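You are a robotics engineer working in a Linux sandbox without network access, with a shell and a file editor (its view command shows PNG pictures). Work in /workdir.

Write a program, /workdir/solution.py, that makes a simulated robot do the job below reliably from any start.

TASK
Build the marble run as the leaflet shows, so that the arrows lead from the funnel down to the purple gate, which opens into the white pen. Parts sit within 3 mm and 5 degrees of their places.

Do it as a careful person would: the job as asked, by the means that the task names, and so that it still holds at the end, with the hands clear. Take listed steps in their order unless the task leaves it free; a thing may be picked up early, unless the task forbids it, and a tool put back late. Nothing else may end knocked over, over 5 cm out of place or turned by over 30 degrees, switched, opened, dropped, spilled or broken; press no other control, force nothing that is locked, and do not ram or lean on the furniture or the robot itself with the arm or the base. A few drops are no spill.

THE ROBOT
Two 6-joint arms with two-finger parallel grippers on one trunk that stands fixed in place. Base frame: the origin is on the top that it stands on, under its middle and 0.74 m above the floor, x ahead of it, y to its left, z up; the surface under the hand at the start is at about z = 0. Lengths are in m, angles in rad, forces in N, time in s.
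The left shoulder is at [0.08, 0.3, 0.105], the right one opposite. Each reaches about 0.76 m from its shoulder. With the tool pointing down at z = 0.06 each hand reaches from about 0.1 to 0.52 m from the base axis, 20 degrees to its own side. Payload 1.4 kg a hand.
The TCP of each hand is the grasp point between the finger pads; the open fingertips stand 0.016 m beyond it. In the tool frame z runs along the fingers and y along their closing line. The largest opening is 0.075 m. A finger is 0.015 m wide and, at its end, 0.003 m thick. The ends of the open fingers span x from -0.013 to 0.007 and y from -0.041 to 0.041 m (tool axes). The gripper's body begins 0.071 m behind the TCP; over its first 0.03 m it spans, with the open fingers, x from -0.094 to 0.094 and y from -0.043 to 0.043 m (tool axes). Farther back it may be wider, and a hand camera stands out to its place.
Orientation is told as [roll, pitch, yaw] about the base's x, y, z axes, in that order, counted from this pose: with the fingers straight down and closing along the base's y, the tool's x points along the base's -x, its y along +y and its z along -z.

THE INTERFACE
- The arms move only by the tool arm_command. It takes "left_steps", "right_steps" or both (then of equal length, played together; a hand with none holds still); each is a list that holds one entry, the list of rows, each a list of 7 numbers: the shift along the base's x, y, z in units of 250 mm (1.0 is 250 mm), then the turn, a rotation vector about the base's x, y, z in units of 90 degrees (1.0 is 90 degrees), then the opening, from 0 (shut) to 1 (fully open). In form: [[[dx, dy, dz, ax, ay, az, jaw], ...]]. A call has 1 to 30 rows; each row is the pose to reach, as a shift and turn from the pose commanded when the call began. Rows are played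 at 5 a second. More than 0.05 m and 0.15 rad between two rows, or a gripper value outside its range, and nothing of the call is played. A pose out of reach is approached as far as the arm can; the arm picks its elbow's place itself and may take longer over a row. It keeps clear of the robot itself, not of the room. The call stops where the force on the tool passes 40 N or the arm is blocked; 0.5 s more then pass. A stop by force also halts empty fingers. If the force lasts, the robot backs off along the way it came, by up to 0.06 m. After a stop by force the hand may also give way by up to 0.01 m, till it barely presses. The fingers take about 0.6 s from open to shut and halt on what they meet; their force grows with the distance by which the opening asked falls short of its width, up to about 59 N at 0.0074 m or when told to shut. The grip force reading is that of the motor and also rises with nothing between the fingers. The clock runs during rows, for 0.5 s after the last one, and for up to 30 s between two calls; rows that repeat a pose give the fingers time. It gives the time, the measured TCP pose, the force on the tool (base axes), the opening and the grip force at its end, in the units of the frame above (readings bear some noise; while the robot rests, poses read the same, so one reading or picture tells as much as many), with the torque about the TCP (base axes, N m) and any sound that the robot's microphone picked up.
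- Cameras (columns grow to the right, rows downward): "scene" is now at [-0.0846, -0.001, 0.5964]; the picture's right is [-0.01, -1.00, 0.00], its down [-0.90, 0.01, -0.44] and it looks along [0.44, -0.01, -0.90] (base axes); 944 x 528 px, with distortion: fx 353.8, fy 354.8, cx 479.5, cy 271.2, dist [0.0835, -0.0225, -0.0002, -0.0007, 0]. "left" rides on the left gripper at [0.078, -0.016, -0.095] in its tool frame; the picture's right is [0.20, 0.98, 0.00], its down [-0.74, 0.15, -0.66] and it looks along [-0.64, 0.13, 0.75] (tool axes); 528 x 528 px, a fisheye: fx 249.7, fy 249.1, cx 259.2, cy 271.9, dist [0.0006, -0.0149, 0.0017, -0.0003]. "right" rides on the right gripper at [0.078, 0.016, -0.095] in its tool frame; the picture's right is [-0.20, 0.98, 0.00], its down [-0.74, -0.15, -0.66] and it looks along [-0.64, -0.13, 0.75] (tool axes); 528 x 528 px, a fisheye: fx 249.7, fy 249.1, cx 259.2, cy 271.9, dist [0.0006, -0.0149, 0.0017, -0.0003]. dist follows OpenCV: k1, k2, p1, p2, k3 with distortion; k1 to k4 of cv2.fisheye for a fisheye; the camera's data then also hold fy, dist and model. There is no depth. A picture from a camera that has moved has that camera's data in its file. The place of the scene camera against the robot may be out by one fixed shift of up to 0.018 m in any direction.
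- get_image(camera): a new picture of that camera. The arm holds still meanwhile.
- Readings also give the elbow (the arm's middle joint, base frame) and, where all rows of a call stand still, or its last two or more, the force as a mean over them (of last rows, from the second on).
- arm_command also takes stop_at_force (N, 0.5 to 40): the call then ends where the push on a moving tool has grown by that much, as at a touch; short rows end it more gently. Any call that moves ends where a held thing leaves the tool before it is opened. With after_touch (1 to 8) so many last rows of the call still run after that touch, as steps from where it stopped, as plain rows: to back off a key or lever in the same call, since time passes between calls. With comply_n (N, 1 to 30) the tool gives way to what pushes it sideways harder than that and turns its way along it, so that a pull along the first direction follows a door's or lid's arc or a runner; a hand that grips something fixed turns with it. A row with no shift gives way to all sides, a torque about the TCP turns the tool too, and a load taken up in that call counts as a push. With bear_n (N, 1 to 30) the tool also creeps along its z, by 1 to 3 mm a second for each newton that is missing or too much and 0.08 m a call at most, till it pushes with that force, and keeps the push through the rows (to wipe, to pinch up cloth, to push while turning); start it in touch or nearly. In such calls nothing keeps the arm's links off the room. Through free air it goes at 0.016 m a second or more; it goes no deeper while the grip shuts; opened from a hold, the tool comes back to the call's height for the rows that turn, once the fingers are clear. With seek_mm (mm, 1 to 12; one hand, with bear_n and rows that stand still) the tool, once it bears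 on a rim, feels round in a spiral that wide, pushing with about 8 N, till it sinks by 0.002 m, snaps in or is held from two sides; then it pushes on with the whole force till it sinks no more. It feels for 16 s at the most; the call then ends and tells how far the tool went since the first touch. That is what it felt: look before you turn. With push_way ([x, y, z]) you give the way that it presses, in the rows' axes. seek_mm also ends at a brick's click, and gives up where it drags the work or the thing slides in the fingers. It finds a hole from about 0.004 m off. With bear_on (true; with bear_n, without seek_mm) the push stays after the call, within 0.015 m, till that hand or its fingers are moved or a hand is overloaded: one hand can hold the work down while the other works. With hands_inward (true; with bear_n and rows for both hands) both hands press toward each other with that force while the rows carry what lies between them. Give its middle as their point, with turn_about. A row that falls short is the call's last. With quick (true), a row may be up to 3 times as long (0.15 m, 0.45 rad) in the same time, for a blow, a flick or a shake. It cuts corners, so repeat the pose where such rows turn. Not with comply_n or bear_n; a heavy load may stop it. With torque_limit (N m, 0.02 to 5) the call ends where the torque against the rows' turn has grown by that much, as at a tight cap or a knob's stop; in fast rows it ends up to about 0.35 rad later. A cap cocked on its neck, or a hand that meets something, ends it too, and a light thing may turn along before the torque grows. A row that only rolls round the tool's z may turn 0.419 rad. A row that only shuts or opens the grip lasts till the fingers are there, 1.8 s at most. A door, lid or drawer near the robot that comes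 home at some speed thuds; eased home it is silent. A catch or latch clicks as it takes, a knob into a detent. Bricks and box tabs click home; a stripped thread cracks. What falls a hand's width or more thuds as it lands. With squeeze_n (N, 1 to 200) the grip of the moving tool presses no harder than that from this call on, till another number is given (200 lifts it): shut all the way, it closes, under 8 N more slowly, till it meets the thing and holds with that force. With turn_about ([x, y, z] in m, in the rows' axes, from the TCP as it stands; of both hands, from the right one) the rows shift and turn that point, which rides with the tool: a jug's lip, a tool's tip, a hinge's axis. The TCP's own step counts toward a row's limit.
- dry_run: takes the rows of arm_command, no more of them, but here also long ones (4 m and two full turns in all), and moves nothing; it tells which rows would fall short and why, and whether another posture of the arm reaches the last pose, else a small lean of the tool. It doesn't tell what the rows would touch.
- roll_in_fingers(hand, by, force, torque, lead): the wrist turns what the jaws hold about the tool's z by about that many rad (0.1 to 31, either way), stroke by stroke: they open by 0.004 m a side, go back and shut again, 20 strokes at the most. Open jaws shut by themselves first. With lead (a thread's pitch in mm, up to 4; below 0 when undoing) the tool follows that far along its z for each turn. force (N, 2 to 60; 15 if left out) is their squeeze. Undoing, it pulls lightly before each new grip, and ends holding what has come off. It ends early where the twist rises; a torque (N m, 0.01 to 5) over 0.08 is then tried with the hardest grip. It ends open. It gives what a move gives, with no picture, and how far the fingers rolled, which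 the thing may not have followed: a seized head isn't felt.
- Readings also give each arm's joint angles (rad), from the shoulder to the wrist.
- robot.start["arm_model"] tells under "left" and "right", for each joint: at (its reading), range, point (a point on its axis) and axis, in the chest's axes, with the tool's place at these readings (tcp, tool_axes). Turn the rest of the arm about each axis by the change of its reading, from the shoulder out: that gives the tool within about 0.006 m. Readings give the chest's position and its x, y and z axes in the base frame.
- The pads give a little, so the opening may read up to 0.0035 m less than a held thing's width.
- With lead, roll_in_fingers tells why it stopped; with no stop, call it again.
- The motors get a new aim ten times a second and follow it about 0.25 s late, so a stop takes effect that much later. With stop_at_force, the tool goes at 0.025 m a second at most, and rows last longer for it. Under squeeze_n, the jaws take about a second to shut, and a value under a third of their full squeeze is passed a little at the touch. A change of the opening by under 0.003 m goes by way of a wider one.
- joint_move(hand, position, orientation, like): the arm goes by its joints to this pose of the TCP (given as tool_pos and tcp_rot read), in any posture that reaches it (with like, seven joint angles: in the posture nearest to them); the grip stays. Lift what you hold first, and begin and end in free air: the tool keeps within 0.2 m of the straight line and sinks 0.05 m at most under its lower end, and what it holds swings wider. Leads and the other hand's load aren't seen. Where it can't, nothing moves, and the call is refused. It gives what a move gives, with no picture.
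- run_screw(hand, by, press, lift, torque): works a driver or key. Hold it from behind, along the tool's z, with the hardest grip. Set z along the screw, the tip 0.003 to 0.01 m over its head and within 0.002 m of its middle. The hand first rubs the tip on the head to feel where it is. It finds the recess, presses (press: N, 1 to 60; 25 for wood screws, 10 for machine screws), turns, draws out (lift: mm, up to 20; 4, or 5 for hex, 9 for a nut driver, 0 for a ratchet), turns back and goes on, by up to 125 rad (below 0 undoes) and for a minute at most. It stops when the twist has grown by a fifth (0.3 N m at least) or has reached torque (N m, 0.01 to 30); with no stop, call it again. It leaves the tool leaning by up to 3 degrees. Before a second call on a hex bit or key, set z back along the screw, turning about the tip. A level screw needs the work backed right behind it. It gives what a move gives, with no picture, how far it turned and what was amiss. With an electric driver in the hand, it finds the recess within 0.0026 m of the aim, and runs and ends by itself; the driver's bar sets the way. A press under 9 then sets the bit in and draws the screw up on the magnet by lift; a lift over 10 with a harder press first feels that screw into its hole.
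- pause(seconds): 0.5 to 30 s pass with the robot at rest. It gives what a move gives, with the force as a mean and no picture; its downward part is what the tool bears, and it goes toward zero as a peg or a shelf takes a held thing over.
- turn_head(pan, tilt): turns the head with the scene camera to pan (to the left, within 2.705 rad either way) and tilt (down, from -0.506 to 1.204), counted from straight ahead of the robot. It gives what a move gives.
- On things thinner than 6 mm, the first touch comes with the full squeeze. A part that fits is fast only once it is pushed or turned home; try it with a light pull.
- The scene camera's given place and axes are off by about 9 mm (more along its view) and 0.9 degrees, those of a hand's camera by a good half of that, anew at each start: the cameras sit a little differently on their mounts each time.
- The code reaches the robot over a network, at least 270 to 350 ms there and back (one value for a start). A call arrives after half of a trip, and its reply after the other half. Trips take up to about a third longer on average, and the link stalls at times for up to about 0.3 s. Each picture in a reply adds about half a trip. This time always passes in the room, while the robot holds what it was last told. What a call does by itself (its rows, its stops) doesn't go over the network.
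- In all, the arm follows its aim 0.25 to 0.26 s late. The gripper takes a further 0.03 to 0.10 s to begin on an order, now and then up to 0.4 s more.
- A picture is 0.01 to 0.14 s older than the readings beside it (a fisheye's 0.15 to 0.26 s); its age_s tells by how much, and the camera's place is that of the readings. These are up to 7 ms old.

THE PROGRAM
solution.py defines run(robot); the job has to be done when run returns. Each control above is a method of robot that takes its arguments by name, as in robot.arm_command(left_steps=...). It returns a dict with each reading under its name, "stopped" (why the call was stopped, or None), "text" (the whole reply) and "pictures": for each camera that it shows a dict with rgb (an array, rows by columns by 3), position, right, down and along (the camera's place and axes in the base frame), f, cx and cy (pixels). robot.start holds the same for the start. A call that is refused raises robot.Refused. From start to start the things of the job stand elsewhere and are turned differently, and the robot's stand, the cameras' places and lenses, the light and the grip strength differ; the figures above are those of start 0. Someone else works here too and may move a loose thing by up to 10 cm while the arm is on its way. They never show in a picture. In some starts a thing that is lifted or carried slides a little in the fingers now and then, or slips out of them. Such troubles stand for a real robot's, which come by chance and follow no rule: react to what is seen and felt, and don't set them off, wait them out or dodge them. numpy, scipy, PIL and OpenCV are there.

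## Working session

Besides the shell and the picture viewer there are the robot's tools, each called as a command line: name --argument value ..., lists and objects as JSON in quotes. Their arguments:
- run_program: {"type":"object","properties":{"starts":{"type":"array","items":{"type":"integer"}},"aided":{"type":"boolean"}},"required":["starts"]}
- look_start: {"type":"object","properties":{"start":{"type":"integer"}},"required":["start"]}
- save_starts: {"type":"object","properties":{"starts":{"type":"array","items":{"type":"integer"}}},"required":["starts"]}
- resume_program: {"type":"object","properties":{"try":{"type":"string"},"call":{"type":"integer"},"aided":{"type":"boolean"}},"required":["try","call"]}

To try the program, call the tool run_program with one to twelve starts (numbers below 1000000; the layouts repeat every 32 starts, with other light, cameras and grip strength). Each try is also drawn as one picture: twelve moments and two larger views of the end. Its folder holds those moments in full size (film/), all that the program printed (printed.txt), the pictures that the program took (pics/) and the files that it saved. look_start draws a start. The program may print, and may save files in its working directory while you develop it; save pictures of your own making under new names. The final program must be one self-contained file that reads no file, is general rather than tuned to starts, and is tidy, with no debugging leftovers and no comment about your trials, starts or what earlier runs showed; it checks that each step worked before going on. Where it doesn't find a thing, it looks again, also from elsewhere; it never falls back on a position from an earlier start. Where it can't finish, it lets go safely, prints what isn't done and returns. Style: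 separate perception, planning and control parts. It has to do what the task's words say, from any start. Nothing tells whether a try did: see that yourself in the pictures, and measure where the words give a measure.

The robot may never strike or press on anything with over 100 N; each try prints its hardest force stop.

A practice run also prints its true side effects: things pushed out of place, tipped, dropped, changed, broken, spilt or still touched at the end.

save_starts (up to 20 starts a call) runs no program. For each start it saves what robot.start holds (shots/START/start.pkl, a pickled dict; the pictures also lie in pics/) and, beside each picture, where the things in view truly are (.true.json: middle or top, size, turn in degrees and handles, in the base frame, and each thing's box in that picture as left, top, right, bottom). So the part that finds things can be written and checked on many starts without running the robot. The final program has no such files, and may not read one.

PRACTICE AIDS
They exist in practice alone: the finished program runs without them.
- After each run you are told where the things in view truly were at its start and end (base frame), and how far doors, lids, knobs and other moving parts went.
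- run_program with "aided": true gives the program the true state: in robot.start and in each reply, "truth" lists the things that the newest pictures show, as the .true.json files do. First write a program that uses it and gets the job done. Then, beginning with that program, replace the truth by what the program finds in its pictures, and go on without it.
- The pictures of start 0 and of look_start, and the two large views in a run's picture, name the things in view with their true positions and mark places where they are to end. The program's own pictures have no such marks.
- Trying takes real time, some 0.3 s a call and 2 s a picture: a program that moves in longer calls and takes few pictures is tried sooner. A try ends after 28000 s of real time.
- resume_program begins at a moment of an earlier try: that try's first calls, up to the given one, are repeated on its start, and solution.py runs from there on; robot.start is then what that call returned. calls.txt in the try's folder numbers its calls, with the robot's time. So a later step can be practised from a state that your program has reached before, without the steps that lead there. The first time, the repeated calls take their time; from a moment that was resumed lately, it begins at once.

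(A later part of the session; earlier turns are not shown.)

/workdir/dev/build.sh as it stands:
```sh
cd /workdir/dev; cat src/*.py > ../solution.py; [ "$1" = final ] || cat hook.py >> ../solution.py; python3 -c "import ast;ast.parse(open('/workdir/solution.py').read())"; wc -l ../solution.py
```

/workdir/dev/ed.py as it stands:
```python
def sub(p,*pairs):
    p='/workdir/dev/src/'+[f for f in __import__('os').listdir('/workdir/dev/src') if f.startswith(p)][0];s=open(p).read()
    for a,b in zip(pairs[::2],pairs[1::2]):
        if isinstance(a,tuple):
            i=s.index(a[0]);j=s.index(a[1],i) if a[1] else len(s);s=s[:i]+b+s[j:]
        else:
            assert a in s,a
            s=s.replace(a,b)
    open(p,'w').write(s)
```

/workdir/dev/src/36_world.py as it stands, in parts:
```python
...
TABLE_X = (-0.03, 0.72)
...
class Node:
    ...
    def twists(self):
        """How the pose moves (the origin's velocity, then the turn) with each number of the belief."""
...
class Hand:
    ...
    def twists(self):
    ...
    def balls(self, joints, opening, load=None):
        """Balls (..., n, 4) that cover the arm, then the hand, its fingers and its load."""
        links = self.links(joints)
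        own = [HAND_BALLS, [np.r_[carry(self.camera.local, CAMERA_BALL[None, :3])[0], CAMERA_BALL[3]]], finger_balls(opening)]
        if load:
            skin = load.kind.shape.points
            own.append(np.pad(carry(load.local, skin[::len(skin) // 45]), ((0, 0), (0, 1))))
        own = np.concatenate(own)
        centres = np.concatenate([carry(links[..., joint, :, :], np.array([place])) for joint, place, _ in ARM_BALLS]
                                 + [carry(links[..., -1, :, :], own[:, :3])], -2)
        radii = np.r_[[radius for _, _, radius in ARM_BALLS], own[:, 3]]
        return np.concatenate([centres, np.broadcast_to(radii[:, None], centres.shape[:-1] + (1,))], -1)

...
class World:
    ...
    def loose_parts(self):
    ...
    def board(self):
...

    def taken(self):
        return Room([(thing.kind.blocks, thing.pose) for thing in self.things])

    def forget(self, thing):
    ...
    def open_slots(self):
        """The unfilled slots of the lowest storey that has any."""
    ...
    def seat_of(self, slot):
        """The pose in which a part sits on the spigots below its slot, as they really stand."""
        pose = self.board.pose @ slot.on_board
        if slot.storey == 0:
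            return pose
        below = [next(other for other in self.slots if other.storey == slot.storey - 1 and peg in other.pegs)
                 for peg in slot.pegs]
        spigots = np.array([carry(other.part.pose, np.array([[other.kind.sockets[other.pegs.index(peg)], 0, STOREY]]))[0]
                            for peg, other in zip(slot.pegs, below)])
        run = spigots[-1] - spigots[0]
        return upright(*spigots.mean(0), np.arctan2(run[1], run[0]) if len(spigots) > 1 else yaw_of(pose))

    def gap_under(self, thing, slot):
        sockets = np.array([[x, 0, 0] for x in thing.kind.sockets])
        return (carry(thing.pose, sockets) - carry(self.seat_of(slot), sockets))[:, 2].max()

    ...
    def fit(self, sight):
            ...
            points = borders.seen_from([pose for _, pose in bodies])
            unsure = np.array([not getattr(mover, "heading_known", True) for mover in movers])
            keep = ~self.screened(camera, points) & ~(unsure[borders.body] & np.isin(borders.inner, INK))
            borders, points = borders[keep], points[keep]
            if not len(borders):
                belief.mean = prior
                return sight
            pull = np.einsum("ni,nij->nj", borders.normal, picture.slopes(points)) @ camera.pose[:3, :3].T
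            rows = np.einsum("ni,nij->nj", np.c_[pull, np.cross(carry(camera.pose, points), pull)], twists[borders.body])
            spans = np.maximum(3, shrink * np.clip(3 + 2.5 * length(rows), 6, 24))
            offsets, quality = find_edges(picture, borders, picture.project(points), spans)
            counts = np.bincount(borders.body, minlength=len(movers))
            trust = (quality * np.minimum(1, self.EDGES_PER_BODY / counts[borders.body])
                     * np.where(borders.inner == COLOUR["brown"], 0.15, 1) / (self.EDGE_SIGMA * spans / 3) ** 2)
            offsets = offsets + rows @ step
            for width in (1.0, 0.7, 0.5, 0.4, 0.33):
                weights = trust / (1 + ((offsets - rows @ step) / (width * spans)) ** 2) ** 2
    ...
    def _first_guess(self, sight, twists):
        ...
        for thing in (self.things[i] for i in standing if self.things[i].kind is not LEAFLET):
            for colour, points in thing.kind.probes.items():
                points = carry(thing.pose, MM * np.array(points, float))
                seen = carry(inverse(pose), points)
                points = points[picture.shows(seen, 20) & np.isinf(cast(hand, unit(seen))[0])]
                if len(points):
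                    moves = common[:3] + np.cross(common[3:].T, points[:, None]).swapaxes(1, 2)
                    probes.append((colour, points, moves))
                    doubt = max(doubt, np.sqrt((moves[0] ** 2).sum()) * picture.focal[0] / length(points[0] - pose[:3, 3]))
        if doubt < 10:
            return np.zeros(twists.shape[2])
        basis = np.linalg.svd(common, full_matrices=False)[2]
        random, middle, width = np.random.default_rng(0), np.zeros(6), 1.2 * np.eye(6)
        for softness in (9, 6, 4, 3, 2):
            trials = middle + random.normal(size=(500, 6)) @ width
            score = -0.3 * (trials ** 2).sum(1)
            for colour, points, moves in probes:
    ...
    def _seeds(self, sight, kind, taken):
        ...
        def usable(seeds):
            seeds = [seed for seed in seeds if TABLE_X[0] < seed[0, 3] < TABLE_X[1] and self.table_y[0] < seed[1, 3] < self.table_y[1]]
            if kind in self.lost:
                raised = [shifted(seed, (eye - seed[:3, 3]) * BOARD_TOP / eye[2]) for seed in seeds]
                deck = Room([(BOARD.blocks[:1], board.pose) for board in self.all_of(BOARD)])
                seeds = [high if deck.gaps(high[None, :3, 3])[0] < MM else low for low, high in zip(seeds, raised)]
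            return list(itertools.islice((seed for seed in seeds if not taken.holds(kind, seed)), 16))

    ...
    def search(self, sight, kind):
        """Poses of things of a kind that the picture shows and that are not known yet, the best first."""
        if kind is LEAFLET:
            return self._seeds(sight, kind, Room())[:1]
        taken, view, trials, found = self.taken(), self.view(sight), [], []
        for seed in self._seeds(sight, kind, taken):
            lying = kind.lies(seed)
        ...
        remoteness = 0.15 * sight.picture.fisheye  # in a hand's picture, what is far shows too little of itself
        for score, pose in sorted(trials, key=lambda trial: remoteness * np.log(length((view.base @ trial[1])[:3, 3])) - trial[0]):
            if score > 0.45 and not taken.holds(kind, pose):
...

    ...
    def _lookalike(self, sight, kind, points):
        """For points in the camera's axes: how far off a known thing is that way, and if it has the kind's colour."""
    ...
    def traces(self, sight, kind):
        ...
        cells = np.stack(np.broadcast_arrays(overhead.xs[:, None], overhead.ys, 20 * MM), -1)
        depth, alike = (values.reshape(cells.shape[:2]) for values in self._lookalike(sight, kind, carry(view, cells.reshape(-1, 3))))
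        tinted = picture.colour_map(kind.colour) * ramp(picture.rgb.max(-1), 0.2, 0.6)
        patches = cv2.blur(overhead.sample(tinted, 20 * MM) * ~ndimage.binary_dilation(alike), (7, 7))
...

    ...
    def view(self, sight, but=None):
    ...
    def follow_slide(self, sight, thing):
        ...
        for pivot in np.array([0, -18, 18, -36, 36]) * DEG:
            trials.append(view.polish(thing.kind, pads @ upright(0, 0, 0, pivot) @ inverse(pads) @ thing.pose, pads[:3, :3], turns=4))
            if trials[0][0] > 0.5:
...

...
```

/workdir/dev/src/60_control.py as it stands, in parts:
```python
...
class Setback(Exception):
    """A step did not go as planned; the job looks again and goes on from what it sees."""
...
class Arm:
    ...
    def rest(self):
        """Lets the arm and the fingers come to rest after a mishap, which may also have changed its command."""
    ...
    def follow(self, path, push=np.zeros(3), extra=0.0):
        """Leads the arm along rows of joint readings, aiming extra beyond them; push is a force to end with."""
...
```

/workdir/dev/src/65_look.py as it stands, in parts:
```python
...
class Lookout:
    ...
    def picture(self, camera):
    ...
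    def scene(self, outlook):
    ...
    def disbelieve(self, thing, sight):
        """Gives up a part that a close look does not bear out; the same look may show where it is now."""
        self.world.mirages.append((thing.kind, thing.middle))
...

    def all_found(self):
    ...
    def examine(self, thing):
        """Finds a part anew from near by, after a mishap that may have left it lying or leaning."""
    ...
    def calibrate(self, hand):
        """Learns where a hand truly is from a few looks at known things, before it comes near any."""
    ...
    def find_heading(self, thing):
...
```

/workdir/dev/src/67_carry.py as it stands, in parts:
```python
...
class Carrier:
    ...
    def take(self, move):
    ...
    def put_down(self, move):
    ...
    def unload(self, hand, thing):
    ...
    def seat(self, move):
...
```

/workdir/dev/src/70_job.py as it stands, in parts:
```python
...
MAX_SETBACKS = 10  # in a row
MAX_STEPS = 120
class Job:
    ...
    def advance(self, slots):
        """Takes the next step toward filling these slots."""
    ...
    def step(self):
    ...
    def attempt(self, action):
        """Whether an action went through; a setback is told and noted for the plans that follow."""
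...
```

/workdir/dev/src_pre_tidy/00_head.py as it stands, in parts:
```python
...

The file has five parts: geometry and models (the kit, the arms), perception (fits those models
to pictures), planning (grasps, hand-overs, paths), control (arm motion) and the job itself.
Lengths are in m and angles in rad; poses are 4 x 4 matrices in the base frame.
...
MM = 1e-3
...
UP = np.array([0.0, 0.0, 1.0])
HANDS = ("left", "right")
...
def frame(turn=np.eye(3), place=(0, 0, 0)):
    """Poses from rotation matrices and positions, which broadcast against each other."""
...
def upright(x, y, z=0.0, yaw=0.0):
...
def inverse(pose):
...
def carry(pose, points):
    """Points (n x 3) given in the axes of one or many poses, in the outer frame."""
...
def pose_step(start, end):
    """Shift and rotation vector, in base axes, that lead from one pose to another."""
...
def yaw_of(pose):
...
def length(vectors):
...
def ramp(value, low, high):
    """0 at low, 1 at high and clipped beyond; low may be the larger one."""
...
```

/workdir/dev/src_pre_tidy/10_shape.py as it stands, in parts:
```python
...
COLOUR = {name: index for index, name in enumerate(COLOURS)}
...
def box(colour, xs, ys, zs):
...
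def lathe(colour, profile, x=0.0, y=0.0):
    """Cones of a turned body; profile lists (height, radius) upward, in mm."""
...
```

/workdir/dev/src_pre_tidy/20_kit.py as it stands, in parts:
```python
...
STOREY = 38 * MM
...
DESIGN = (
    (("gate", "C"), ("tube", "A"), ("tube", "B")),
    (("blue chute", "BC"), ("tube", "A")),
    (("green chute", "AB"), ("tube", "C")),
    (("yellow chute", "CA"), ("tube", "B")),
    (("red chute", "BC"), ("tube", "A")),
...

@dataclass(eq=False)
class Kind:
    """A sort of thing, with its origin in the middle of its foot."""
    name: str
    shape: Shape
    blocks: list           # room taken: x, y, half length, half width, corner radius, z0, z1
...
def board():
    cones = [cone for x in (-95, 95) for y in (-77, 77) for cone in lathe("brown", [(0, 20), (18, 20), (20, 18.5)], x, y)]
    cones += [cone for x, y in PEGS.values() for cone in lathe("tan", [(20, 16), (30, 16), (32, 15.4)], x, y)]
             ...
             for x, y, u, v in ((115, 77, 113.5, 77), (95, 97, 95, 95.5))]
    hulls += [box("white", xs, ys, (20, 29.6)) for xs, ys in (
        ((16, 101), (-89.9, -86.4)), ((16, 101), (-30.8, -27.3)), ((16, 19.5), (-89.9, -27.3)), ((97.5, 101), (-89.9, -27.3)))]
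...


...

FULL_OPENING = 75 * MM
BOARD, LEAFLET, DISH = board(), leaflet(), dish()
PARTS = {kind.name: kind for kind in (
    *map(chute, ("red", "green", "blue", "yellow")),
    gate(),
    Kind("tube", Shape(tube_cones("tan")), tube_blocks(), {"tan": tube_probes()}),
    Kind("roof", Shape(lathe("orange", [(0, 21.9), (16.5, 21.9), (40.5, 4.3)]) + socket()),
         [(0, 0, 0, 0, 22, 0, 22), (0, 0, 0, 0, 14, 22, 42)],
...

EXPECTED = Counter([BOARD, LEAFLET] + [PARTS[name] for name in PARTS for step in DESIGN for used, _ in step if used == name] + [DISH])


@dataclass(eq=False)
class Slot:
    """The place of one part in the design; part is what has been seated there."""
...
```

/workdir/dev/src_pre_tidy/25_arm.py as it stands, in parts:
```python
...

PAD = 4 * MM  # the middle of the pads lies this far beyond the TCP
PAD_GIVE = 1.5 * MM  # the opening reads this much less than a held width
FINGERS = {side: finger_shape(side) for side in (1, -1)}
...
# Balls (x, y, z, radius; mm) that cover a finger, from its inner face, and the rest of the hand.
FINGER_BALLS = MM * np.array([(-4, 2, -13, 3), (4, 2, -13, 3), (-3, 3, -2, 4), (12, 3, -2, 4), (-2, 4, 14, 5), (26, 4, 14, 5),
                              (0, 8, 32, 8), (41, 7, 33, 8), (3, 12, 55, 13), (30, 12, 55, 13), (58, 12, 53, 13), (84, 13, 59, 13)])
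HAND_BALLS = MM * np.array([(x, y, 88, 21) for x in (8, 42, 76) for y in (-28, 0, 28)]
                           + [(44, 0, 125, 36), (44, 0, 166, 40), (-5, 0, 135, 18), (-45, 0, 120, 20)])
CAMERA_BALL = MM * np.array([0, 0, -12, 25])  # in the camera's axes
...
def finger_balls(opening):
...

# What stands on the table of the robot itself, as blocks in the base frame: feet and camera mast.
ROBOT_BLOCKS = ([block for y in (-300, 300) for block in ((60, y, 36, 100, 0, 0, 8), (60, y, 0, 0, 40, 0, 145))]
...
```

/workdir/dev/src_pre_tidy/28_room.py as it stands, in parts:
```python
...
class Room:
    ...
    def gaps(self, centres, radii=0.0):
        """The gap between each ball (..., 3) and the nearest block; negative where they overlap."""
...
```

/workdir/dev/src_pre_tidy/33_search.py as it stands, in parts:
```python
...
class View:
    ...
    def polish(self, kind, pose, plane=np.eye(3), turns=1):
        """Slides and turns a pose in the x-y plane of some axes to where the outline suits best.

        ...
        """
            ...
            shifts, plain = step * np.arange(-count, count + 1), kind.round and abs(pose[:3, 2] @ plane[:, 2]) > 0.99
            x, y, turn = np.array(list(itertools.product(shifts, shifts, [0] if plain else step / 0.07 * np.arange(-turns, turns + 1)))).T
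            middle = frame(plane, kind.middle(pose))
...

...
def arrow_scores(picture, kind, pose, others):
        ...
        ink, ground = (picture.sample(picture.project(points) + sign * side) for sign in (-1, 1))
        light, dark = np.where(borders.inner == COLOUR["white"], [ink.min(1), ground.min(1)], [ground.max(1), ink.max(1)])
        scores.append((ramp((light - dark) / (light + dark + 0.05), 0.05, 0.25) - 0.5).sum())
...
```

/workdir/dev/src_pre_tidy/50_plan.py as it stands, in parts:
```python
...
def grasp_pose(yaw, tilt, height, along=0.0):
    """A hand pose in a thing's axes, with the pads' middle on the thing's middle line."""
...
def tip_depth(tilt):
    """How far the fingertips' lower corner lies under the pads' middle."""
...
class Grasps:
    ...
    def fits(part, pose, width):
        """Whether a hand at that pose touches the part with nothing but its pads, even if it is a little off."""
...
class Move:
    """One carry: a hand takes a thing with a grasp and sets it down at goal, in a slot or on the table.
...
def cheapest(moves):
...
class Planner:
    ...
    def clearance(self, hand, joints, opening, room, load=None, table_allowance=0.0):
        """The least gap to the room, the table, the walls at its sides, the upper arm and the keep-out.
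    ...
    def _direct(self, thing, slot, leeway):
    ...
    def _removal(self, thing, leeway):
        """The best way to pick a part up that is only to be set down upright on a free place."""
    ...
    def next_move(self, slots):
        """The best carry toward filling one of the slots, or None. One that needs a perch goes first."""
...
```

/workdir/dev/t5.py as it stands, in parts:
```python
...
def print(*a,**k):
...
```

```bash
cd /workdir/dev; cat > e1.py <<'E'
from ed import sub
sub('00','''The file has five parts: geometry and models (the kit, the arms), perception (fits those models
to pictures), planning (grasps, hand-overs, paths), control (arm motion) and the job itself.''','''The file has five parts: geometry and models (the kit, the arms), perception (fits those models
to pictures), planning (grasps, relays, paths), control (arm motion) and the job itself.''')
sub('20','''    cones = [cone for x in (-95, 95) for y in (-77, 77) for cone in lathe("brown", [(0, 20), (18, 20), (20, 18.5)], x, y)]''',
'''    corner = [(0, 20), (18, 20), (20, 18.5)]
    cones = [cone for x in (-95, 95) for y in (-77, 77) for cone in lathe("brown", corner, x, y)]''',
('''    hulls += [box("white", xs, ys, (20, 29.6))''','''    rim = ('''),'''    pen = (((16, 101), (-89.9, -86.4)), ((16, 101), (-30.8, -27.3)),
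           ((16, 19.5), (-89.9, -27.3)), ((97.5, 101), (-89.9, -27.3)))
    hulls += [box("white", xs, ys, (20, 29.6)) for xs, ys in pen]
''',('EXPECTED =','\n\n\n@dataclass(eq=False)\nclass Slot'),'''EXPECTED = Counter([BOARD, LEAFLET]
                   + [kind for kind in PARTS.values() for step in DESIGN for name, _ in step if name == kind.name]
                   + [DISH])''','''FULL_OPENING = 75 * MM
BOARD,''','BOARD,')
sub('25',('FINGER_BALLS = ','HAND_BALLS ='),'''FINGER_BALLS = MM * np.array([(-4, 2, -13, 3), (4, 2, -13, 3), (-3, 3, -2, 4), (12, 3, -2, 4),
                              (-2, 4, 14, 5), (26, 4, 14, 5), (0, 8, 32, 8), (41, 7, 33, 8),
                              (3, 12, 55, 13), (30, 12, 55, 13), (58, 12, 53, 13), (84, 13, 59, 13)])
''','PAD = 4 * MM','FULL_OPENING = 75 * MM\nPAD = 4 * MM','''# What stands on the table of the robot itself, as blocks in the base frame: feet and camera mast.''','''# The robot's own feet and camera mast, as blocks in the base frame.''')
sub('33','''            x, y, turn = np.array(list(itertools.product(shifts, shifts, [0] if plain else step / 0.07 * np.arange(-turns, turns + 1)))).T''',
'''            angles = [0] if plain else step / 0.07 * np.arange(-turns, turns + 1)
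            x, y, turn = np.array(list(itertools.product(shifts, shifts, angles))).T''',
'''        light, dark = np.where(borders.inner == COLOUR["white"], [ink.min(1), ground.min(1)], [ground.max(1), ink.max(1)])''',
'''        white = borders.inner == COLOUR["white"]
        light, dark = np.where(white, [ink.min(1), ground.min(1)], [ground.max(1), ink.max(1)])''')
sub('36','''        own = [HAND_BALLS, [np.r_[carry(self.camera.local, CAMERA_BALL[None, :3])[0], CAMERA_BALL[3]]], finger_balls(opening)]''',
'''        camera = np.r_[carry(self.camera.local, CAMERA_BALL[None, :3])[0], CAMERA_BALL[3]]
        own = [HAND_BALLS, [camera], finger_balls(opening)]''',
'''        spigots = np.array([carry(other.part.pose, np.array([[other.kind.sockets[other.pegs.index(peg)], 0, STOREY]]))[0]
                            for peg, other in zip(slot.pegs, below)])''',
'''        spigots = np.array([other.spigot(peg) for peg, other in zip(slot.pegs, below)])''',
'''            rows = np.einsum("ni,nij->nj", np.c_[pull, np.cross(carry(camera.pose, points), pull)], twists[borders.body])''',
'''            wrenches = np.c_[pull, np.cross(carry(camera.pose, points), pull)]
            rows = np.einsum("ni,nij->nj", wrenches, twists[borders.body])''',
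'''                    doubt = max(doubt, np.sqrt((moves[0] ** 2).sum()) * picture.focal[0] / length(points[0] - pose[:3, 3]))''',
'''                    doubt = max(doubt, np.linalg.norm(moves[0]) * picture.focal[0] / length(points[0] - pose[:3, 3]))''',
'''            seeds = [seed for seed in seeds if TABLE_X[0] < seed[0, 3] < TABLE_X[1] and self.table_y[0] < seed[1, 3] < self.table_y[1]]''',
'''            seeds = [seed for seed in seeds
                     if TABLE_X[0] < seed[0, 3] < TABLE_X[1] and self.table_y[0] < seed[1, 3] < self.table_y[1]]''',
'''        for score, pose in sorted(trials, key=lambda trial: remoteness * np.log(length((view.base @ trial[1])[:3, 3])) - trial[0]):''',
'''        trials.sort(key=lambda trial: remoteness * np.log(length((view.base @ trial[1])[:3, 3])) - trial[0])
        for score, pose in trials:''',
'''        depth, alike = (values.reshape(cells.shape[:2]) for values in self._lookalike(sight, kind, carry(view, cells.reshape(-1, 3))))''',
'''        depth, alike = (values.reshape(cells.shape[:2])
                        for values in self._lookalike(sight, kind, carry(view, cells.reshape(-1, 3))))''',
'''            trials.append(view.polish(thing.kind, pads @ upright(0, 0, 0, pivot) @ inverse(pads) @ thing.pose, pads[:3, :3], turns=4))''',
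'''            swung = pads @ upright(0, 0, 0, pivot) @ inverse(pads) @ thing.pose
            trials.append(view.polish(thing.kind, swung, pads[:3, :3], turns=4))''',
'''    def gap_under(self, thing, slot):
''','''    def gap_under(self, thing, slot):
        """How far a part's higher socket is from sitting down fully in a slot."""
''','''    def taken(self):
''','''    def taken(self):
        """The room that all known things take."""
''','''        """Gives up''','''        """Gives up''') if 0 else None
E
sed -i "s/,'''        \"\"\"Gives up''','''        \"\"\"Gives up''') if 0 else None/)/" e1.py; cat >> e1.py <<'E'
sub('20','''    def __str__(self):
        return f"{self.kind.name} on''','''    def spigot(self, peg):
        """The point over a peg on which the seated part bears the next one."""
        return carry(self.part.pose, np.array([[self.kind.sockets[self.pegs.index(peg)], 0, STOREY]]))[0]

    def __str__(self):
        return f"{self.kind.name} on''','''


def design_slots():
    return [Slot(PARTS[name], storey, pegs) for storey, step in enumerate(DESIGN) for name, pegs in step]
''','\n')
sub('36','self.slots = design_slots()','self.slots = [Slot(PARTS[name], storey, pegs) for storey, step in enumerate(DESIGN) for name, pegs in step]')
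sub('50','''        rows += [(grasp_pose(yaws, tilt, kind.top_grip_floor + tip_depth(tilt), along), kind.top_grip_width, 3.0, True, tilt)
''','''        rows += [(grasp_pose(yaws, tilt, kind.top_grip_floor + tip_depth(tilt), along),
                  kind.top_grip_width, 3.0, True, tilt)
''','''        poses, widths, costs, makeshift, tilts = map(np.array, zip(*(row for row in rows if cls.fits(part, row[0][0], row[1]))))''',
'''        rows = [row for row in rows if cls.fits(part, row[0][0], row[1])]
        poses, widths, costs, makeshift, tilts = map(np.array, zip(*rows))''',
'''        skin = carry(pose, np.concatenate([FINGERS[side].points[::2] + [0, side * (width / 2 + MM), 0] for side in (1, -1)]))''',
'''        skin = np.concatenate([carry(pose, finger.points[::2] + [0, side * (width / 2 + MM), 0])
                               for side, finger in FINGERS.items()])''',
'''                    + [(slot.kind.blocks, self.world.board.pose @ slot.on_board) for slot in design_slots() if slot.storey < storeys])''',
'''                    + [(slot.kind.blocks, self.world.place_of(slot))
                       for slot in self.world.slots if slot.storey < storeys])''',
('''        cost = 2.5 * ramp(margin''','''        return np.where(within'''),'''        cost = (2.5 * ramp(margin, 0.25, 0.05) ** 2 + 3 * ramp(elbow, -0.6, -1.15) ** 2
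                + 0.8 * aside ** 2 + 0.08 * roll ** 2)
        within = ((margin > 0.06 - 0.04 * leeway) & (elbow > -1.15 - 0.08 * leeway)
                  & (np.abs(aside) < 1.1 + 0.1 * leeway))
''','''        return Move(self.world.hands[HANDS[side]], thing, grasps.poses[row, column], grasps.widths[row], None, None, take.min())''',
'''        hand = self.world.hands[HANDS[side]]
        return Move(hand, thing, grasps.poses[row, column], grasps.widths[row], None, None, take.min())''',
'''        moves = [self._removal(thing, leeway) for thing in fallen] + [self._direct(thing, slot, leeway) for thing in things]''',
'''        moves = [self._removal(thing, leeway) for thing in fallen]
        moves += [self._direct(thing, slot, leeway) for thing in things]''',
'''            perches = [Slot(slot.kind, other.storey, other.pegs) for other in slots
                       if other is not slot and other.storey and len(other.pegs) == len(slot.pegs) == 1 and not in_the_way]''',
'''            perches = [Slot(slot.kind, other.storey, other.pegs) for other in slots if not in_the_way
                       and other is not slot and other.storey and len(other.pegs) == len(slot.pegs) == 1]''',
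'''            return cheapest(moves if len(in_the_way) == 1 else []) or cheapest(self._removal(thing, leeway) for thing in in_the_way)''',
'''            return (cheapest(moves if len(in_the_way) == 1 else [])
                    or cheapest(self._removal(thing, leeway) for thing in in_the_way))''',
'''        kind, grasp, width, room = thing.kind, inverse(thing.local), hand.width + PAD_GIVE, self.room(hand, thing, storeys=len(DESIGN))''',
'''        kind, grasp, width = thing.kind, inverse(thing.local), hand.width + PAD_GIVE
        room = self.room(hand, thing, storeys=len(DESIGN))''',
'''        poses = frame(place=point) @ grasp_pose(yaw, tilt, 0.0) @ upright(-0.15 * back, aside * (0.07 + 0.4 * back), back)''',
'''        standoff = upright(-0.15 * back, aside * (0.07 + 0.4 * back), back)
        poses = frame(place=point) @ grasp_pose(yaw, tilt, 0.0) @ standoff''',
'''        costs[usable] += np.where(self.clearance(hand, joints[usable], FULL_OPENING, self.room(hand)) > margin, 0, np.inf)''',
'''        gaps = self.clearance(hand, joints[usable], FULL_OPENING, self.room(hand))
        costs[usable] += np.where(gaps > margin, 0, np.inf)''',
''' * [0, 1, 1, 1, 1, 0] + random.normal(0, 0.15, (50, 6))''',''' * [0, 1, 1, 1, 1, 0]
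        between += random.normal(0, 0.15, (50, 6))''',
'''        swung = [postures + [swing, 0, 0, 0, 0, 0] for postures in (ends, raised[0], raised[-1]) for swing in (-0.5, -0.2, 0.2, 0.5)]''',
'''        swung = [postures + [swing, 0, 0, 0, 0, 0]
                 for postures in (ends, raised[0], raised[-1]) for swing in (-0.5, -0.2, 0.2, 0.5)]''',
'''        stride = np.minimum.reduce([0.010 + 0.6 * np.maximum(gaps[1:], 0), 0.016 + 0.7 * np.minimum(done, done[-1] - done)])''',
'''        stride = np.minimum(0.010 + 0.6 * np.maximum(gaps[1:], 0), 0.016 + 0.7 * np.minimum(done, done[-1] - done))''',
'for slot in design_slots() if slot.kind is thing.kind','for slot in self.world.slots if slot.kind is thing.kind',
'self.world.board.pose @ slot.on_board','self.world.place_of(slot)','self.world.board.pose @ perch.on_board','self.world.place_of(perch)','world.board.pose @ slot.on_board','world.place_of(slot)')
sub('36','''        pose = self.board.pose @ slot.on_board
''','''        pose = self.place_of(slot)
''','''    def seat_of(self, slot):''','''    def place_of(self, slot):
        return self.board.pose @ slot.on_board

    def seat_of(self, slot):''')
sub('67','(self.world.board.pose @ slot.on_board)[:3, 3]','self.world.place_of(slot)[:3, 3]','yaw_of(board.pose @ slot.on_board)','yaw_of(self.world.place_of(slot))')
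sub('60','''            place, turn, joints = (list(self.readings[name + key]) for key in ("_tool_pos", "_tcp_rot", "_joint angles"))''',
'''            place, turn, joints = (list(self.readings[f"{name}_{key}"])
                                   for key in ("tool_pos", "tcp_rot", "joint angles"))''',
'''            rows = [[*(pose_step(self.aimed, pose) / np.repeat([0.25, np.pi / 2], 3)).tolist(), self.opening / FULL_OPENING]
                    for pose in batch]''','''            rows = [[*(pose_step(self.aimed, pose) / self.ROW_UNITS).tolist(), self.opening / FULL_OPENING]
                    for pose in batch]''',
('''            if self.readings["stopped"] or any(''','''                self.aimed, self.in_step'''),'''            stopped, text = self.readings["stopped"], self.readings["text"]
            if stopped or "out of reach" in text or "would meet" in text:
''','''{self.readings['stopped'] or 'out of reach'}''','''{stopped or 'out of reach'}''',
'''    STILL = ''','''    ROW_UNITS = np.repeat([0.25, np.pi / 2], 3)
    STILL = ''')
sub('65','''            behind_spout = [point - thing.pose[:3, 0] + UP] * (2 if thing.votes.any() and len(thing.kind.sockets) == 1 else 0)''',
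'''            spout_seen = thing.votes.any() and len(thing.kind.sockets) == 1
            behind_spout = [point - thing.pose[:3, 0] + UP] * (2 if spout_seen else 0)''')
sub('70',('''    def attempt(self''','''\n\ndef run(robot)'''),'''    def attempt(self, action):
        """Whether an action went through; a setback is told and noted for the plans that follow."""
        self.carrier.aimed_at = None
        try:
            action()
            return True
        except (Setback, self.robot.Refused, np.linalg.LinAlgError) as setback:
            print(f"Setback: {setback}.")
        if self.carrier.aimed_at:
            self.planner.failures.append(self.carrier.aimed_at)
        self.lookout.searched = None
        for arm in self.arms.values():
            arm.rest()
        return False

    def give_up(self):
        """Sets down what the hands hold, takes them away and tells what is left to do."""
        left = [f"the {slot}" for slot in self.world.slots if slot.part is None] or ["the last check"]
        if not any(self.attempt(self.carrier.withdraw) for _ in range(3)):
            left.append("clearing the hands")
        print("Not done:", ", ".join(left))

    def run(self):
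        self.attempt(self.arms.unfold)
        setbacks = 0
        for _ in range(MAX_STEPS):
            setbacks = 0 if self.attempt(self.step) else setbacks + 1
            if self.built or setbacks == MAX_SETBACKS:
                break
        if self.built:
            print("The marble run is built.")
        else:
            self.give_up()
''',('''    def advance(self''','''    def step(self'''),'''    def advance(self, slots):
        """Takes the next step toward filling these slots: a look that is still needed, or else a carry."""
        for thing in self.world.loose_parts():
            if not thing.stance_known:
                self.lookout.examine(thing)
                return
            if not thing.heading_known and thing.kind in [slot.kind for slot in slots]:
                self.lookout.find_heading(thing)
                return
        move = self.planner.next_move(slots)
        if move is None:
            raise Setback("no way to go on with the " + ", ".join(map(str, slots)))
        if move.hand not in self.lookout.calibrated:
            self.lookout.calibrate(move.hand)
        elif not move.thing.heading_known:
            self.lookout.find_heading(move.thing)
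        else:
            self.carrier.perform(move)

''','''        if self.world.open_slots():
            self.advance(self.world.open_slots())''','''        if slots := self.world.open_slots():
            self.advance(slots)''')
sub('67','''    def choose_hold(''','''    def perform(self, move):
        self.take(move)
        if move.slot:
            self.seat(move)
        elif move.goal is None:
            self.unload(move.hand, move.thing)
        else:
            self.put_down(move)

    def choose_hold(''')
E
python3 e1.py && rm e1.py; cat >> lib.py <<'E'
if 'design_slots' not in globals():
    def design_slots(): return [Slot(PARTS[name], storey, pegs) for storey, step in enumerate(DESIGN) for name, pegs in step]
E
bash build.sh final; python3 lint.py; cat src/65_look.py src/67_carry.py
```

```text
2625 ../solution.py
unused def __str__
unused def __len__
# ======================================================================================
# The job: taking looks
# ======================================================================================

# Swing of each parked arm, then the head's pan and tilt; between them they show the whole table.
OUTLOOKS = ((0.0, 0.0, 1.0), (-0.5, 0.0, 1.0), (-0.5, 0.6, 1.0), (-0.5, -0.6, 1.0), (0.7, 0.0, 1.15))
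SCOUTED = ((0.2, 0.05), (0.4, 0.0), (0.5, 0.25), (0.35, 0.5), (0.1, 0.5))  # x, and y to the hand's side


class Lookout:
    """Brings the cameras to where they see what has to be known."""

    def __init__(self, robot, world, planner, arms):
        self.robot, self.world, self.planner, self.arms = robot, world, planner, arms
        self.calibrated = set()  # hands
        self.head = None         # its pan and tilt
        self.searched = None     # what was still missing after the last full search

    def picture(self, camera):
        return self.world.take_in(camera, self.robot.get_image(camera=camera)["pictures"][camera])

    def look(self, hand):
        return self.world.fit(self.picture(hand.name))

    def scene(self, outlook):
        swing, *head = outlook
        for hand in self.arms:
            self.arms.park(hand, swing * SIDE[hand.name])
        if head != self.head:
            self.robot.turn_head(pan=head[0], tilt=head[1])
            self.head = head
        return self.picture("scene")

    def disbelieve(self, thing, sight):
        """Gives up a part that a close look does not bear out; the same look may show where it is now."""
        self.world.mirages.append((thing.kind, thing.middle))
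        self.world.forget(thing)
        self.world.complete(sight)
        raise Setback(f"the {thing.kind.name} is not to be seen where it was")

    def all_found(self):
        missing = self.world.missing() - Counter([DISH])
        return not missing or missing == self.searched

    def survey(self):
        """Brings the belief up to date with the table, looking from elsewhere for what is missing."""
        world, doubted, traces = self.world, [], []
        for outlook in OUTLOOKS:
            sight = self.scene(outlook)
            if not world.things:
                world.table_y = table_edges(sight.picture, inverse(sight.camera.pose))
            else:
                world.fit(sight)
            if world.all_of(BOARD) and not sight.confirms(world.board):
                world.follow_board(sight)
            for thing in filter(sight.denies, world.loose_parts()):
                print(f"The {thing.kind.name} is no longer where it was.")
                self.world.forget(thing)
            doubted += [slot.part for slot in self.world.slots if sight.denies(slot.part) and slot.part not in doubted]
            world.complete(sight)
            if self.all_found():
                break
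            traces += [(strength, kind, point) for kind in world.missing() if kind in world.lost and kind.probes
                       for strength, point in world.traces(sight, kind)]
        self.arms.park_both()
        if not world.all_of(BOARD):
            raise Setback("the board is not to be seen")
        for thing in doubted:
            self.verify(thing)
        for _, kind, point in sorted(traces, key=lambda trace: -trace[0])[:12]:
            if kind in world.missing() and not world.disproved(kind, point, 30 * MM):
                self.hunt(kind, point)
        for hand in self.arms:
            self.scout(hand)
        self.searched = world.missing() - Counter([DISH])

    def scout(self, hand):
        """While a part is missing, looks for it with a hand's camera, first where it was last."""
        world = self.world
        last = [world.lost[kind] * [1, 1, 0] for kind in world.missing() if kind in world.lost]
        for point in last + [np.array([x, y * SIDE[hand.name], 0]) for x, y in SCOUTED]:
            if self.all_found() or not set(world.missing()) & set(PARTS.values()):
                break
            self.calibrate(hand)
            if sight := self.look_at(hand, point, 0.15):
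                world.complete(sight)
        self.arms.park(hand)

    def hunt(self, kind, point):
        """Looks from several sides at a place where a part may lie in any way at all; whether it is there."""
        world, found = self.world, False
        quarry = Quarry(kind, point, world.taken())
        for hand in self.hands_for(point):
            earlier = []
            while len(earlier) < 3 and (sight := self.look_at(hand, point, 0.11, earlier)):
                earlier.append(hand.camera.pose[:3, 3])
                world.note(sight, quarry)
            pose = quarry.locate() if len(earlier) == 3 else None
            found = pose is not None and world.adopt(sight, kind, pose)
            if found:
                self.look_at(hand, kind.middle(pose), 0.09, earlier[-1:])
                break
        world.mirages += [] if found else [(kind, point)]
        self.arms.park_both()
        return found

    def hands_for(self, point):
        """Yields the hands that may look at a point, the handier first, with the other one parked."""
        for hand in sorted(self.arms, key=lambda hand: abs(length(point - ARM_FOOT[hand.name]) - 0.3)):
            self.arms.park_both()
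            self.calibrate(hand)
            yield hand

    def close_look(self, thing):
        for hand in self.hands_for(thing.middle):
            if sight := self.look_at(hand, thing.middle, 0.1):
                return sight
        return None

    def verify(self, thing):
        """Looks from near by at a seated part that the scene camera did not see in its place."""
        sight = self.close_look(thing)
        if sight and sight.denies(thing):
            self.disbelieve(thing, sight)
        self.arms.park_both()

    def examine(self, thing):
        """Finds a part anew from near by, after a mishap that may have left it lying or leaning."""
        world, kind, point = self.world, thing.kind, thing.middle
        thing.stance_known = True
        if sight := self.close_look(thing):
            self.world.forget(thing)
            known = list(world.things)
            world.complete(sight)
            for anew in [anew for anew in world.all_of(kind) if anew not in known]:
                anew.stance_known = anew.pose[2, 3] < MM and sight.support[anew] > 0.75
                if anew.stance_known:
                    return
                point = anew.middle
                self.world.forget(anew)
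            if not self.hunt(kind, point):
                raise Setback(f"the {kind.name} is not to be seen where it seemed to be")

    def look_at(self, hand, point, distance, shunned=()):
        """Takes a look with a hand's camera, if possible not from the shunned places; None if there is no view."""
        margin = (15 if hand in self.calibrated else 45) * MM
        joints = self.planner.vantage(hand, point, distance, margin, shunned)
        path = None if joints is None else self.planner.route(hand, joints, FULL_OPENING)
        if path is None:
            return None
        self.arms[hand].set_opening(FULL_OPENING)
        self.arms[hand].follow(path)
        return self.look(hand)

    def calibrate(self, hand):
        """Learns where a hand truly is from a few looks at known things, before it comes near any."""
        if hand not in self.calibrated:
            parts = sorted((thing for thing in self.world.things if thing.kind in PARTS.values()),
                           key=lambda thing: length(thing.pose[:2, 3] - [0.32, 0.2 * SIDE[hand.name]]))
            earlier = []
            for thing in parts[:1] + [self.world.board] + parts[1:3]:
                self.look_at(hand, thing.pose[:3, 3], 0.1, earlier)
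                earlier.append(hand.camera.pose[:3, 3])
            self.calibrated.add(hand)

    def inspect(self, hand, thing, turn_doubt):
        """Looks at a chute or the gate from near by until it is sure which way it points."""
        point, earlier = carry(thing.pose, 20 * MM * UP[None])[0], []
        for _ in range(6):
            if thing.heading_known and thing.doubt[5] < turn_doubt:
                break
            spout_seen = thing.votes.any() and len(thing.kind.sockets) == 1
            behind_spout = [point - thing.pose[:3, 0] + UP] * (2 if spout_seen else 0)
            thing.blur(NUDGE * (thing.parent is None))
            sight = self.look_at(hand, point, 0.06, earlier + behind_spout)
            if sight is None:
                break
            if sight.denies(thing):
                self.disbelieve(thing, sight)
            earlier.append(hand.camera.pose[:3, 3])
            self.world.judge_heading(sight, thing)
            self.world.fit(sight)

    def find_heading(self, thing):
        for hand in self.hands_for(thing.middle):
            self.inspect(hand, thing, 3.0 * DEG)
            if thing.heading_known:
                break
        thing.heading_known = True

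    def recheck_heading(self, sight, thing):
        """Lets one more look judge which way a part points."""
        if thing.kind.headings:
            before = thing.pose
            self.world.judge_heading(sight, thing, least=25 * DEG)
            thing.heading_known = True
            if miss(before, thing.pose) > 10 * MM:
                raise Setback(f"the {thing.kind.name} points another way than it seemed to")


# ======================================================================================
# The job: carrying one part
# ======================================================================================

HOVER = SPIGOT + 7 * MM
SEATING_PUSH = -6.0 * UP
DRAW_IN = 0.4 * MM  # by which an arm draws a part toward its foot as it presses
SEAT_SEARCH = MM * np.array([(0, 0, 0), (0, 0, 0)] + circle(1.6, 0)[::2])
GAP_TOLERANCE = 2.5 * MM
GATE_TOLERANCE = 2.5 * DEG
EMPTY = 10 * MM  # shut fingers that read less hold nothing
MAX_DETOURS = 5  # carries in a row that fill no slot


class Carrier:
    """Takes a part and seats it or puts it down, checking each stage by sight and touch."""

    def __init__(self, world, planner, arms, lookout):
        self.world, self.planner, self.arms, self.lookout = world, planner, arms, lookout
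        self.detours = 0
        self.aimed_at = None  # hand and pose of the last hold that was chosen
        self.way_out = None   # hand, opening and way that lead off the part that the fingers are at

    def perform(self, move):
        self.take(move)
        if move.slot:
            self.seat(move)
        elif move.goal is None:
            self.unload(move.hand, move.thing)
        else:
            self.put_down(move)

    def choose_hold(self, hand, thing, holds, width, on_tower):
        choice = self.planner.best_hold(hand, thing, holds, width, on_tower)
        if choice is None:
            raise Setback(f"the {hand.name} hand has no room at the {thing.kind.name}")
        self.aimed_at = hand, choice[0]
        return choice

    def grip(self, move, hold):
        """Shuts the fingers on a part and gives its pose in the hand's axes.

        Fingertips that catch the shoulder under a spigot try once more, a little higher.
        """
        hand, thing, arm = move.hand, move.thing, self.arms[move.hand]
        opening = arm.opening
        for goal in (hold, shifted(hold, MM * thing.pose[:3, 2])):
            arm.set_opening(opening)
            arm.reach(goal, 1.5 * MM)
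            if miss(hand.pose, goal) > 6 * MM:
                raise Setback(f"the fingers did not get around the {thing.kind.name}")
            local = inverse(hand.pose) @ thing.pose
            arm.set_opening(0.0)
            if move.width == SPIGOT_WIDTH and hand.width > TUBE_WIDTH - 3 * MM:
                move.width = TUBE_WIDTH
            if abs(hand.width + PAD_GIVE - move.width) <= 3 * MM:
                return local
            if not move.width == SPIGOT_WIDTH < hand.width:
                break
        raise Setback(f"the fingers did not close on the {thing.kind.name}")

    def take(self, move):
        hand, thing, arm = move.hand, move.thing, self.arms[move.hand]
        on_tower = thing.pose[2, 3] > FIRST_FOOT / 2
        hold, way = self.choose_hold(hand, thing, (thing.pose @ move.grasp)[None], move.width, on_tower)
        arm.set_opening(way.opening(move.width))
        self.arms.travel(hand, hand.solve(way.entry(hold)))
        thing.blur(NUDGE)
        for _ in range(3):
            sight = self.lookout.look(hand)
            if not sight.confirms(thing):
                self.lookout.disbelieve(thing, sight)
            hold = thing.pose @ move.grasp
            if miss(hand.pose, way.entry(hold)) < 6 * MM:
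                break
            arm.reach(way.entry(hold), 2 * MM)
        self.lookout.recheck_heading(sight, thing)
        arm.reach(way.entry(hold), 3 * MM, tries=2)
        self.way_out = hand, arm.opening, way
        thing.stance_known = False
        local, yaw_doubt = self.grip(move, hold), thing.doubt[5]
        local[1, 3] = inverse(move.grasp)[1, 3]
        thing.attach(hand, local, IN_HAND)
        thing.stance_known = True
        thing.blur(np.r_[0, 0, 0, 0, 0, yaw_doubt * (not thing.kind.round)], local[:3, :3])
        self.way_out = None
        arm.straight(shifted(hand.pose, way.lift(on_tower)))
        self.check_load(hand, thing)

    def check_load(self, hand, thing, doubt=1.0, insist=True):
        """Sees how a part lies in the fingers now."""
        thing.blur(doubt * IN_HAND)
        sight = self.lookout.picture(hand.name)
        if hand.width < EMPTY:
            raise Setback(f"the {thing.kind.name} has slipped out of the fingers")
        self.world.follow_slide(sight, thing)
        if not self.world.fit(sight).confirms(thing) and insist:
            raise Setback(f"the {thing.kind.name} is not in the fingers as it should be")
        return sight

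    def bring(self, move):
        """Carries the held part over its goal; gives the turn of a round part there, and the way."""
        hand, thing, on_tower = move.hand, move.thing, move.slot is not None
        goal = self.world.seat_of(move.slot) if on_tower else move.goal
        turns = upright(0, 0, 0, (yaw_of(move.goal) - yaw_of(goal) + AROUND) if thing.kind.round else np.zeros(1))
        hold, way = self.choose_hold(hand, thing, goal @ turns @ inverse(thing.local), move.width, on_tower)
        turn = inverse(goal) @ hold @ thing.local
        self.arms.travel(hand, hand.solve(shifted(hold, way.lift(on_tower))), thing)
        sight, tower = self.check_load(hand, thing, insist=on_tower), self.world.tower()
        if on_tower and any(map(sight.denies, tower)) and not any(map(sight.confirms, tower)):
            raise Setback("the board is not to be seen where it was")
        return turn, way

    def put_down(self, move):
        hand, thing, arm = move.hand, move.thing, self.arms[move.hand]
        turn, way = self.bring(move)
        hold = move.goal @ turn @ inverse(thing.local)
        arm.reach(shifted(hold, 5 * MM * UP), 2 * MM)
        arm.straight(hold, stride=4 * MM, push=-3.0 * UP)
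        self.let_go(move, way, thing.pose if thing.fallen else upright(*thing.pose[:2, 3], 0, yaw_of(thing.pose)))
        sight = self.lookout.look(hand)
        if not sight.confirms(thing):
            self.lookout.disbelieve(thing, sight)
        self.detours += 1
        if self.detours > MAX_DETOURS:
            raise Setback("the parts are only being moved about")

    def unload(self, hand, thing):
        move = self.planner.unloading(hand, thing)
        if move is None:
            raise Setback(f"there is no free place for the {thing.kind.name}")
        self.put_down(move)

    def plumb_shift(self, hand, slot):
        """How far aside of its spigots a part is pressed home, so that their play does not add up."""
        place = self.world.place_of(slot)[:3, 3]
        outward = unit((place - ARM_FOOT[hand.name]) * [1, 1, 0])
        return np.clip(place - self.world.seat_of(slot)[:3, 3], -MM, MM) * [1, 1, 0] + DRAW_IN * outward

    def lower_on(self, move, turn, aside):
        """One try at putting the held part on its spigots; gives how far aside it came down if it meets a rim."""
        hand, thing, slot, arm = move.hand, move.thing, move.slot, self.arms[move.hand]

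        def hold(height, aside=0.0):
            return shifted(self.world.seat_of(slot) @ turn, aside + height * UP) @ inverse(thing.local)

        for _ in range(3):
            arm.straight(hold(HOVER), stride=5 * MM)
            self.check_load(hand, thing, 0.5)
            if miss(hand.pose, hold(HOVER)) < 4 * MM:
                break
        plumb = self.plumb_shift(hand, slot)
        arm.straight(hold(SPIGOT + 1.5 * MM, aside), hold(2 * MM, aside + plumb), stride=2.2 * MM)
        if self.world.gap_under(thing, slot) < 7 * MM:
            arm.straight(hold(0.0, plumb), stride=4 * MM, push=SEATING_PUSH)
        arm.relax()
        thing.blur(0.7 * IN_HAND)
        self.lookout.look(hand)
        if self.world.gap_under(thing, slot) < 4.5 * MM:
            return None
        astray = (thing.pose[:3, 3] - self.world.seat_of(slot)[:3, 3] - aside) * [1, 1, 0]
        arm.straight(shifted(hand.pose, (hold(HOVER + 8 * MM) - hand.pose)[2, 3] * UP), stride=6 * MM)
        return astray

    def seat(self, move):
        turn, way = self.bring(move)
        trim = np.zeros(3)
        for aside in SEAT_SEARCH:
            astray = self.lower_on(move, turn, aside + trim)
            if astray is None:
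                break
            trim = np.clip(0.5 * (trim - astray), -1.5 * MM, 1.5 * MM)
        else:
            raise Setback(f"the {move.thing.kind.name} would not go on to its spigot")
        self.let_go(move, way, self.world.settled(move.thing, move.slot))
        if move.slot in self.world.slots:
            self.check_seat(move.hand, move.thing, move.slot)

    def let_go(self, move, way, pose):
        hand, arm = move.hand, self.arms[move.hand]
        arm.relax()
        move.thing.attach(None, pose, (1.5 if move.slot else 3.0) * NUDGE)
        self.way_out = hand, way.opening(move.width), way
        self.back_off()

    def back_off(self):
        (hand, opening, way), self.way_out = self.way_out, None
        self.arms[hand].set_opening(opening)
        self.arms[hand].straight(way.entry(hand.pose))

    def check_seat(self, hand, thing, slot):
        """Measures how a part sits that has been let go; unless it sits right, it stays a loose one."""
        board, turnable = self.world.board, bool(thing.kind.headings) and len(slot.pegs) == 1

        def attach(sigma):
            thing.attach(board, inverse(board.pose) @ self.world.settled(thing, slot), sigma)

        try:
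            attach(spread((0.7, 0.7, 2.0), (1.0, 1.0, 3.0 if turnable else 0.3)))
            board.blur(spread((0.5, 0.5, 0), (0, 0, 0.2)))
            sight = self.lookout.look(hand)
            if sight.denies(thing):
                raise Setback(f"the {thing.kind.name} did not stay in its place")
            self.lookout.recheck_heading(sight, thing)
            if self.world.gap_under(thing, slot) > GAP_TOLERANCE:
                raise Setback(f"the {thing.kind.name} does not sit down fully")
            if turnable:
                self.lookout.inspect(hand, thing, 0.8 * DEG)
                thing.heading_known = True
                if abs(wrap(yaw_of(thing.pose) - yaw_of(self.world.place_of(slot)))) > GATE_TOLERANCE:
                    raise Setback(f"the {thing.kind.name} is not turned right")
        except Setback:
            thing.attach(None, thing.pose, spread(1.0, 0.7))
            raise
        attach(spread(0.3, (0.3, 0.3, 1.0 if turnable else 0.15)))
        slot.part, self.detours = thing, 0

    def withdraw(self):
        """Gets both hands empty and away from the work, whatever they were doing."""
        if self.way_out:
            self.back_off()
        for thing in [thing for thing in self.world.things if isinstance(thing.parent, Hand)]:
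            hand = thing.parent
            if hand.width < EMPTY:
                self.world.forget(thing)
            else:
                self.unload(hand, thing)
        self.arms.park_both()
```

```bash
cd /workdir/dev; sed -i 's/self\.world\.forget(thing)\n            known/world.forget(thing)/' src/65_look.py; cat > e1.py <<'E'
from ed import sub
sub('65','''                self.world.forget(thing)
            doubted += [slot.part for slot in self.world.slots if''','''                world.forget(thing)
            doubted += [slot.part for slot in world.slots if''','''            self.world.forget(thing)
            known''','''            world.forget(thing)
            known''','self.world.forget(anew)','world.forget(anew)','''        world.mirages += [] if found else [(kind, point)]
''','''        if not found:
            world.mirages.append((kind, point))
''','''    def all_found(self):
''','''    def all_found(self):
        """Whether nothing is missing but what a full search has just failed to find."""
''','''    def scene(self, outlook):
''','''    def scene(self, outlook):
        """Takes a picture with the scene camera, with the arms out of its way."""
''')
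sub('67','''    def take(self, move):
''','''    def take(self, move):
        """Goes to a part, finds it anew from near by, grips it and lifts it."""
''','''    def seat(self, move):
''','''    def seat(self, move):
        """Puts the held part on its spigots, feeling around for them if need be, and lets go."""
''','''    def put_down(self, move):
''','''    def put_down(self, move):
        """Sets the held part down on the table."""
''')
E
python3 e1.py && rm e1.py; bash build.sh; python3 lint.py | grep -v "^2[6-9]"; timeout 400 python3 t5.py 30_131 0 999 -l 2>&1 | tail -4 | cut -c1-200
```

```text
2652 ../solution.py
unused def __str__
unused def __len__
unused def __getattr__
unused attr _n
122   scene 17 
124   look look_at/inspect blu:0.93/328 tub:0.98/155
124   look inspect/find_heading blu:0.92/327 tub:0.99/155
end diverges at 126: arm_command vs get_image
```

```bash
cd /workdir/dev; cp -r src src_run31
```

```text
(no output)
```

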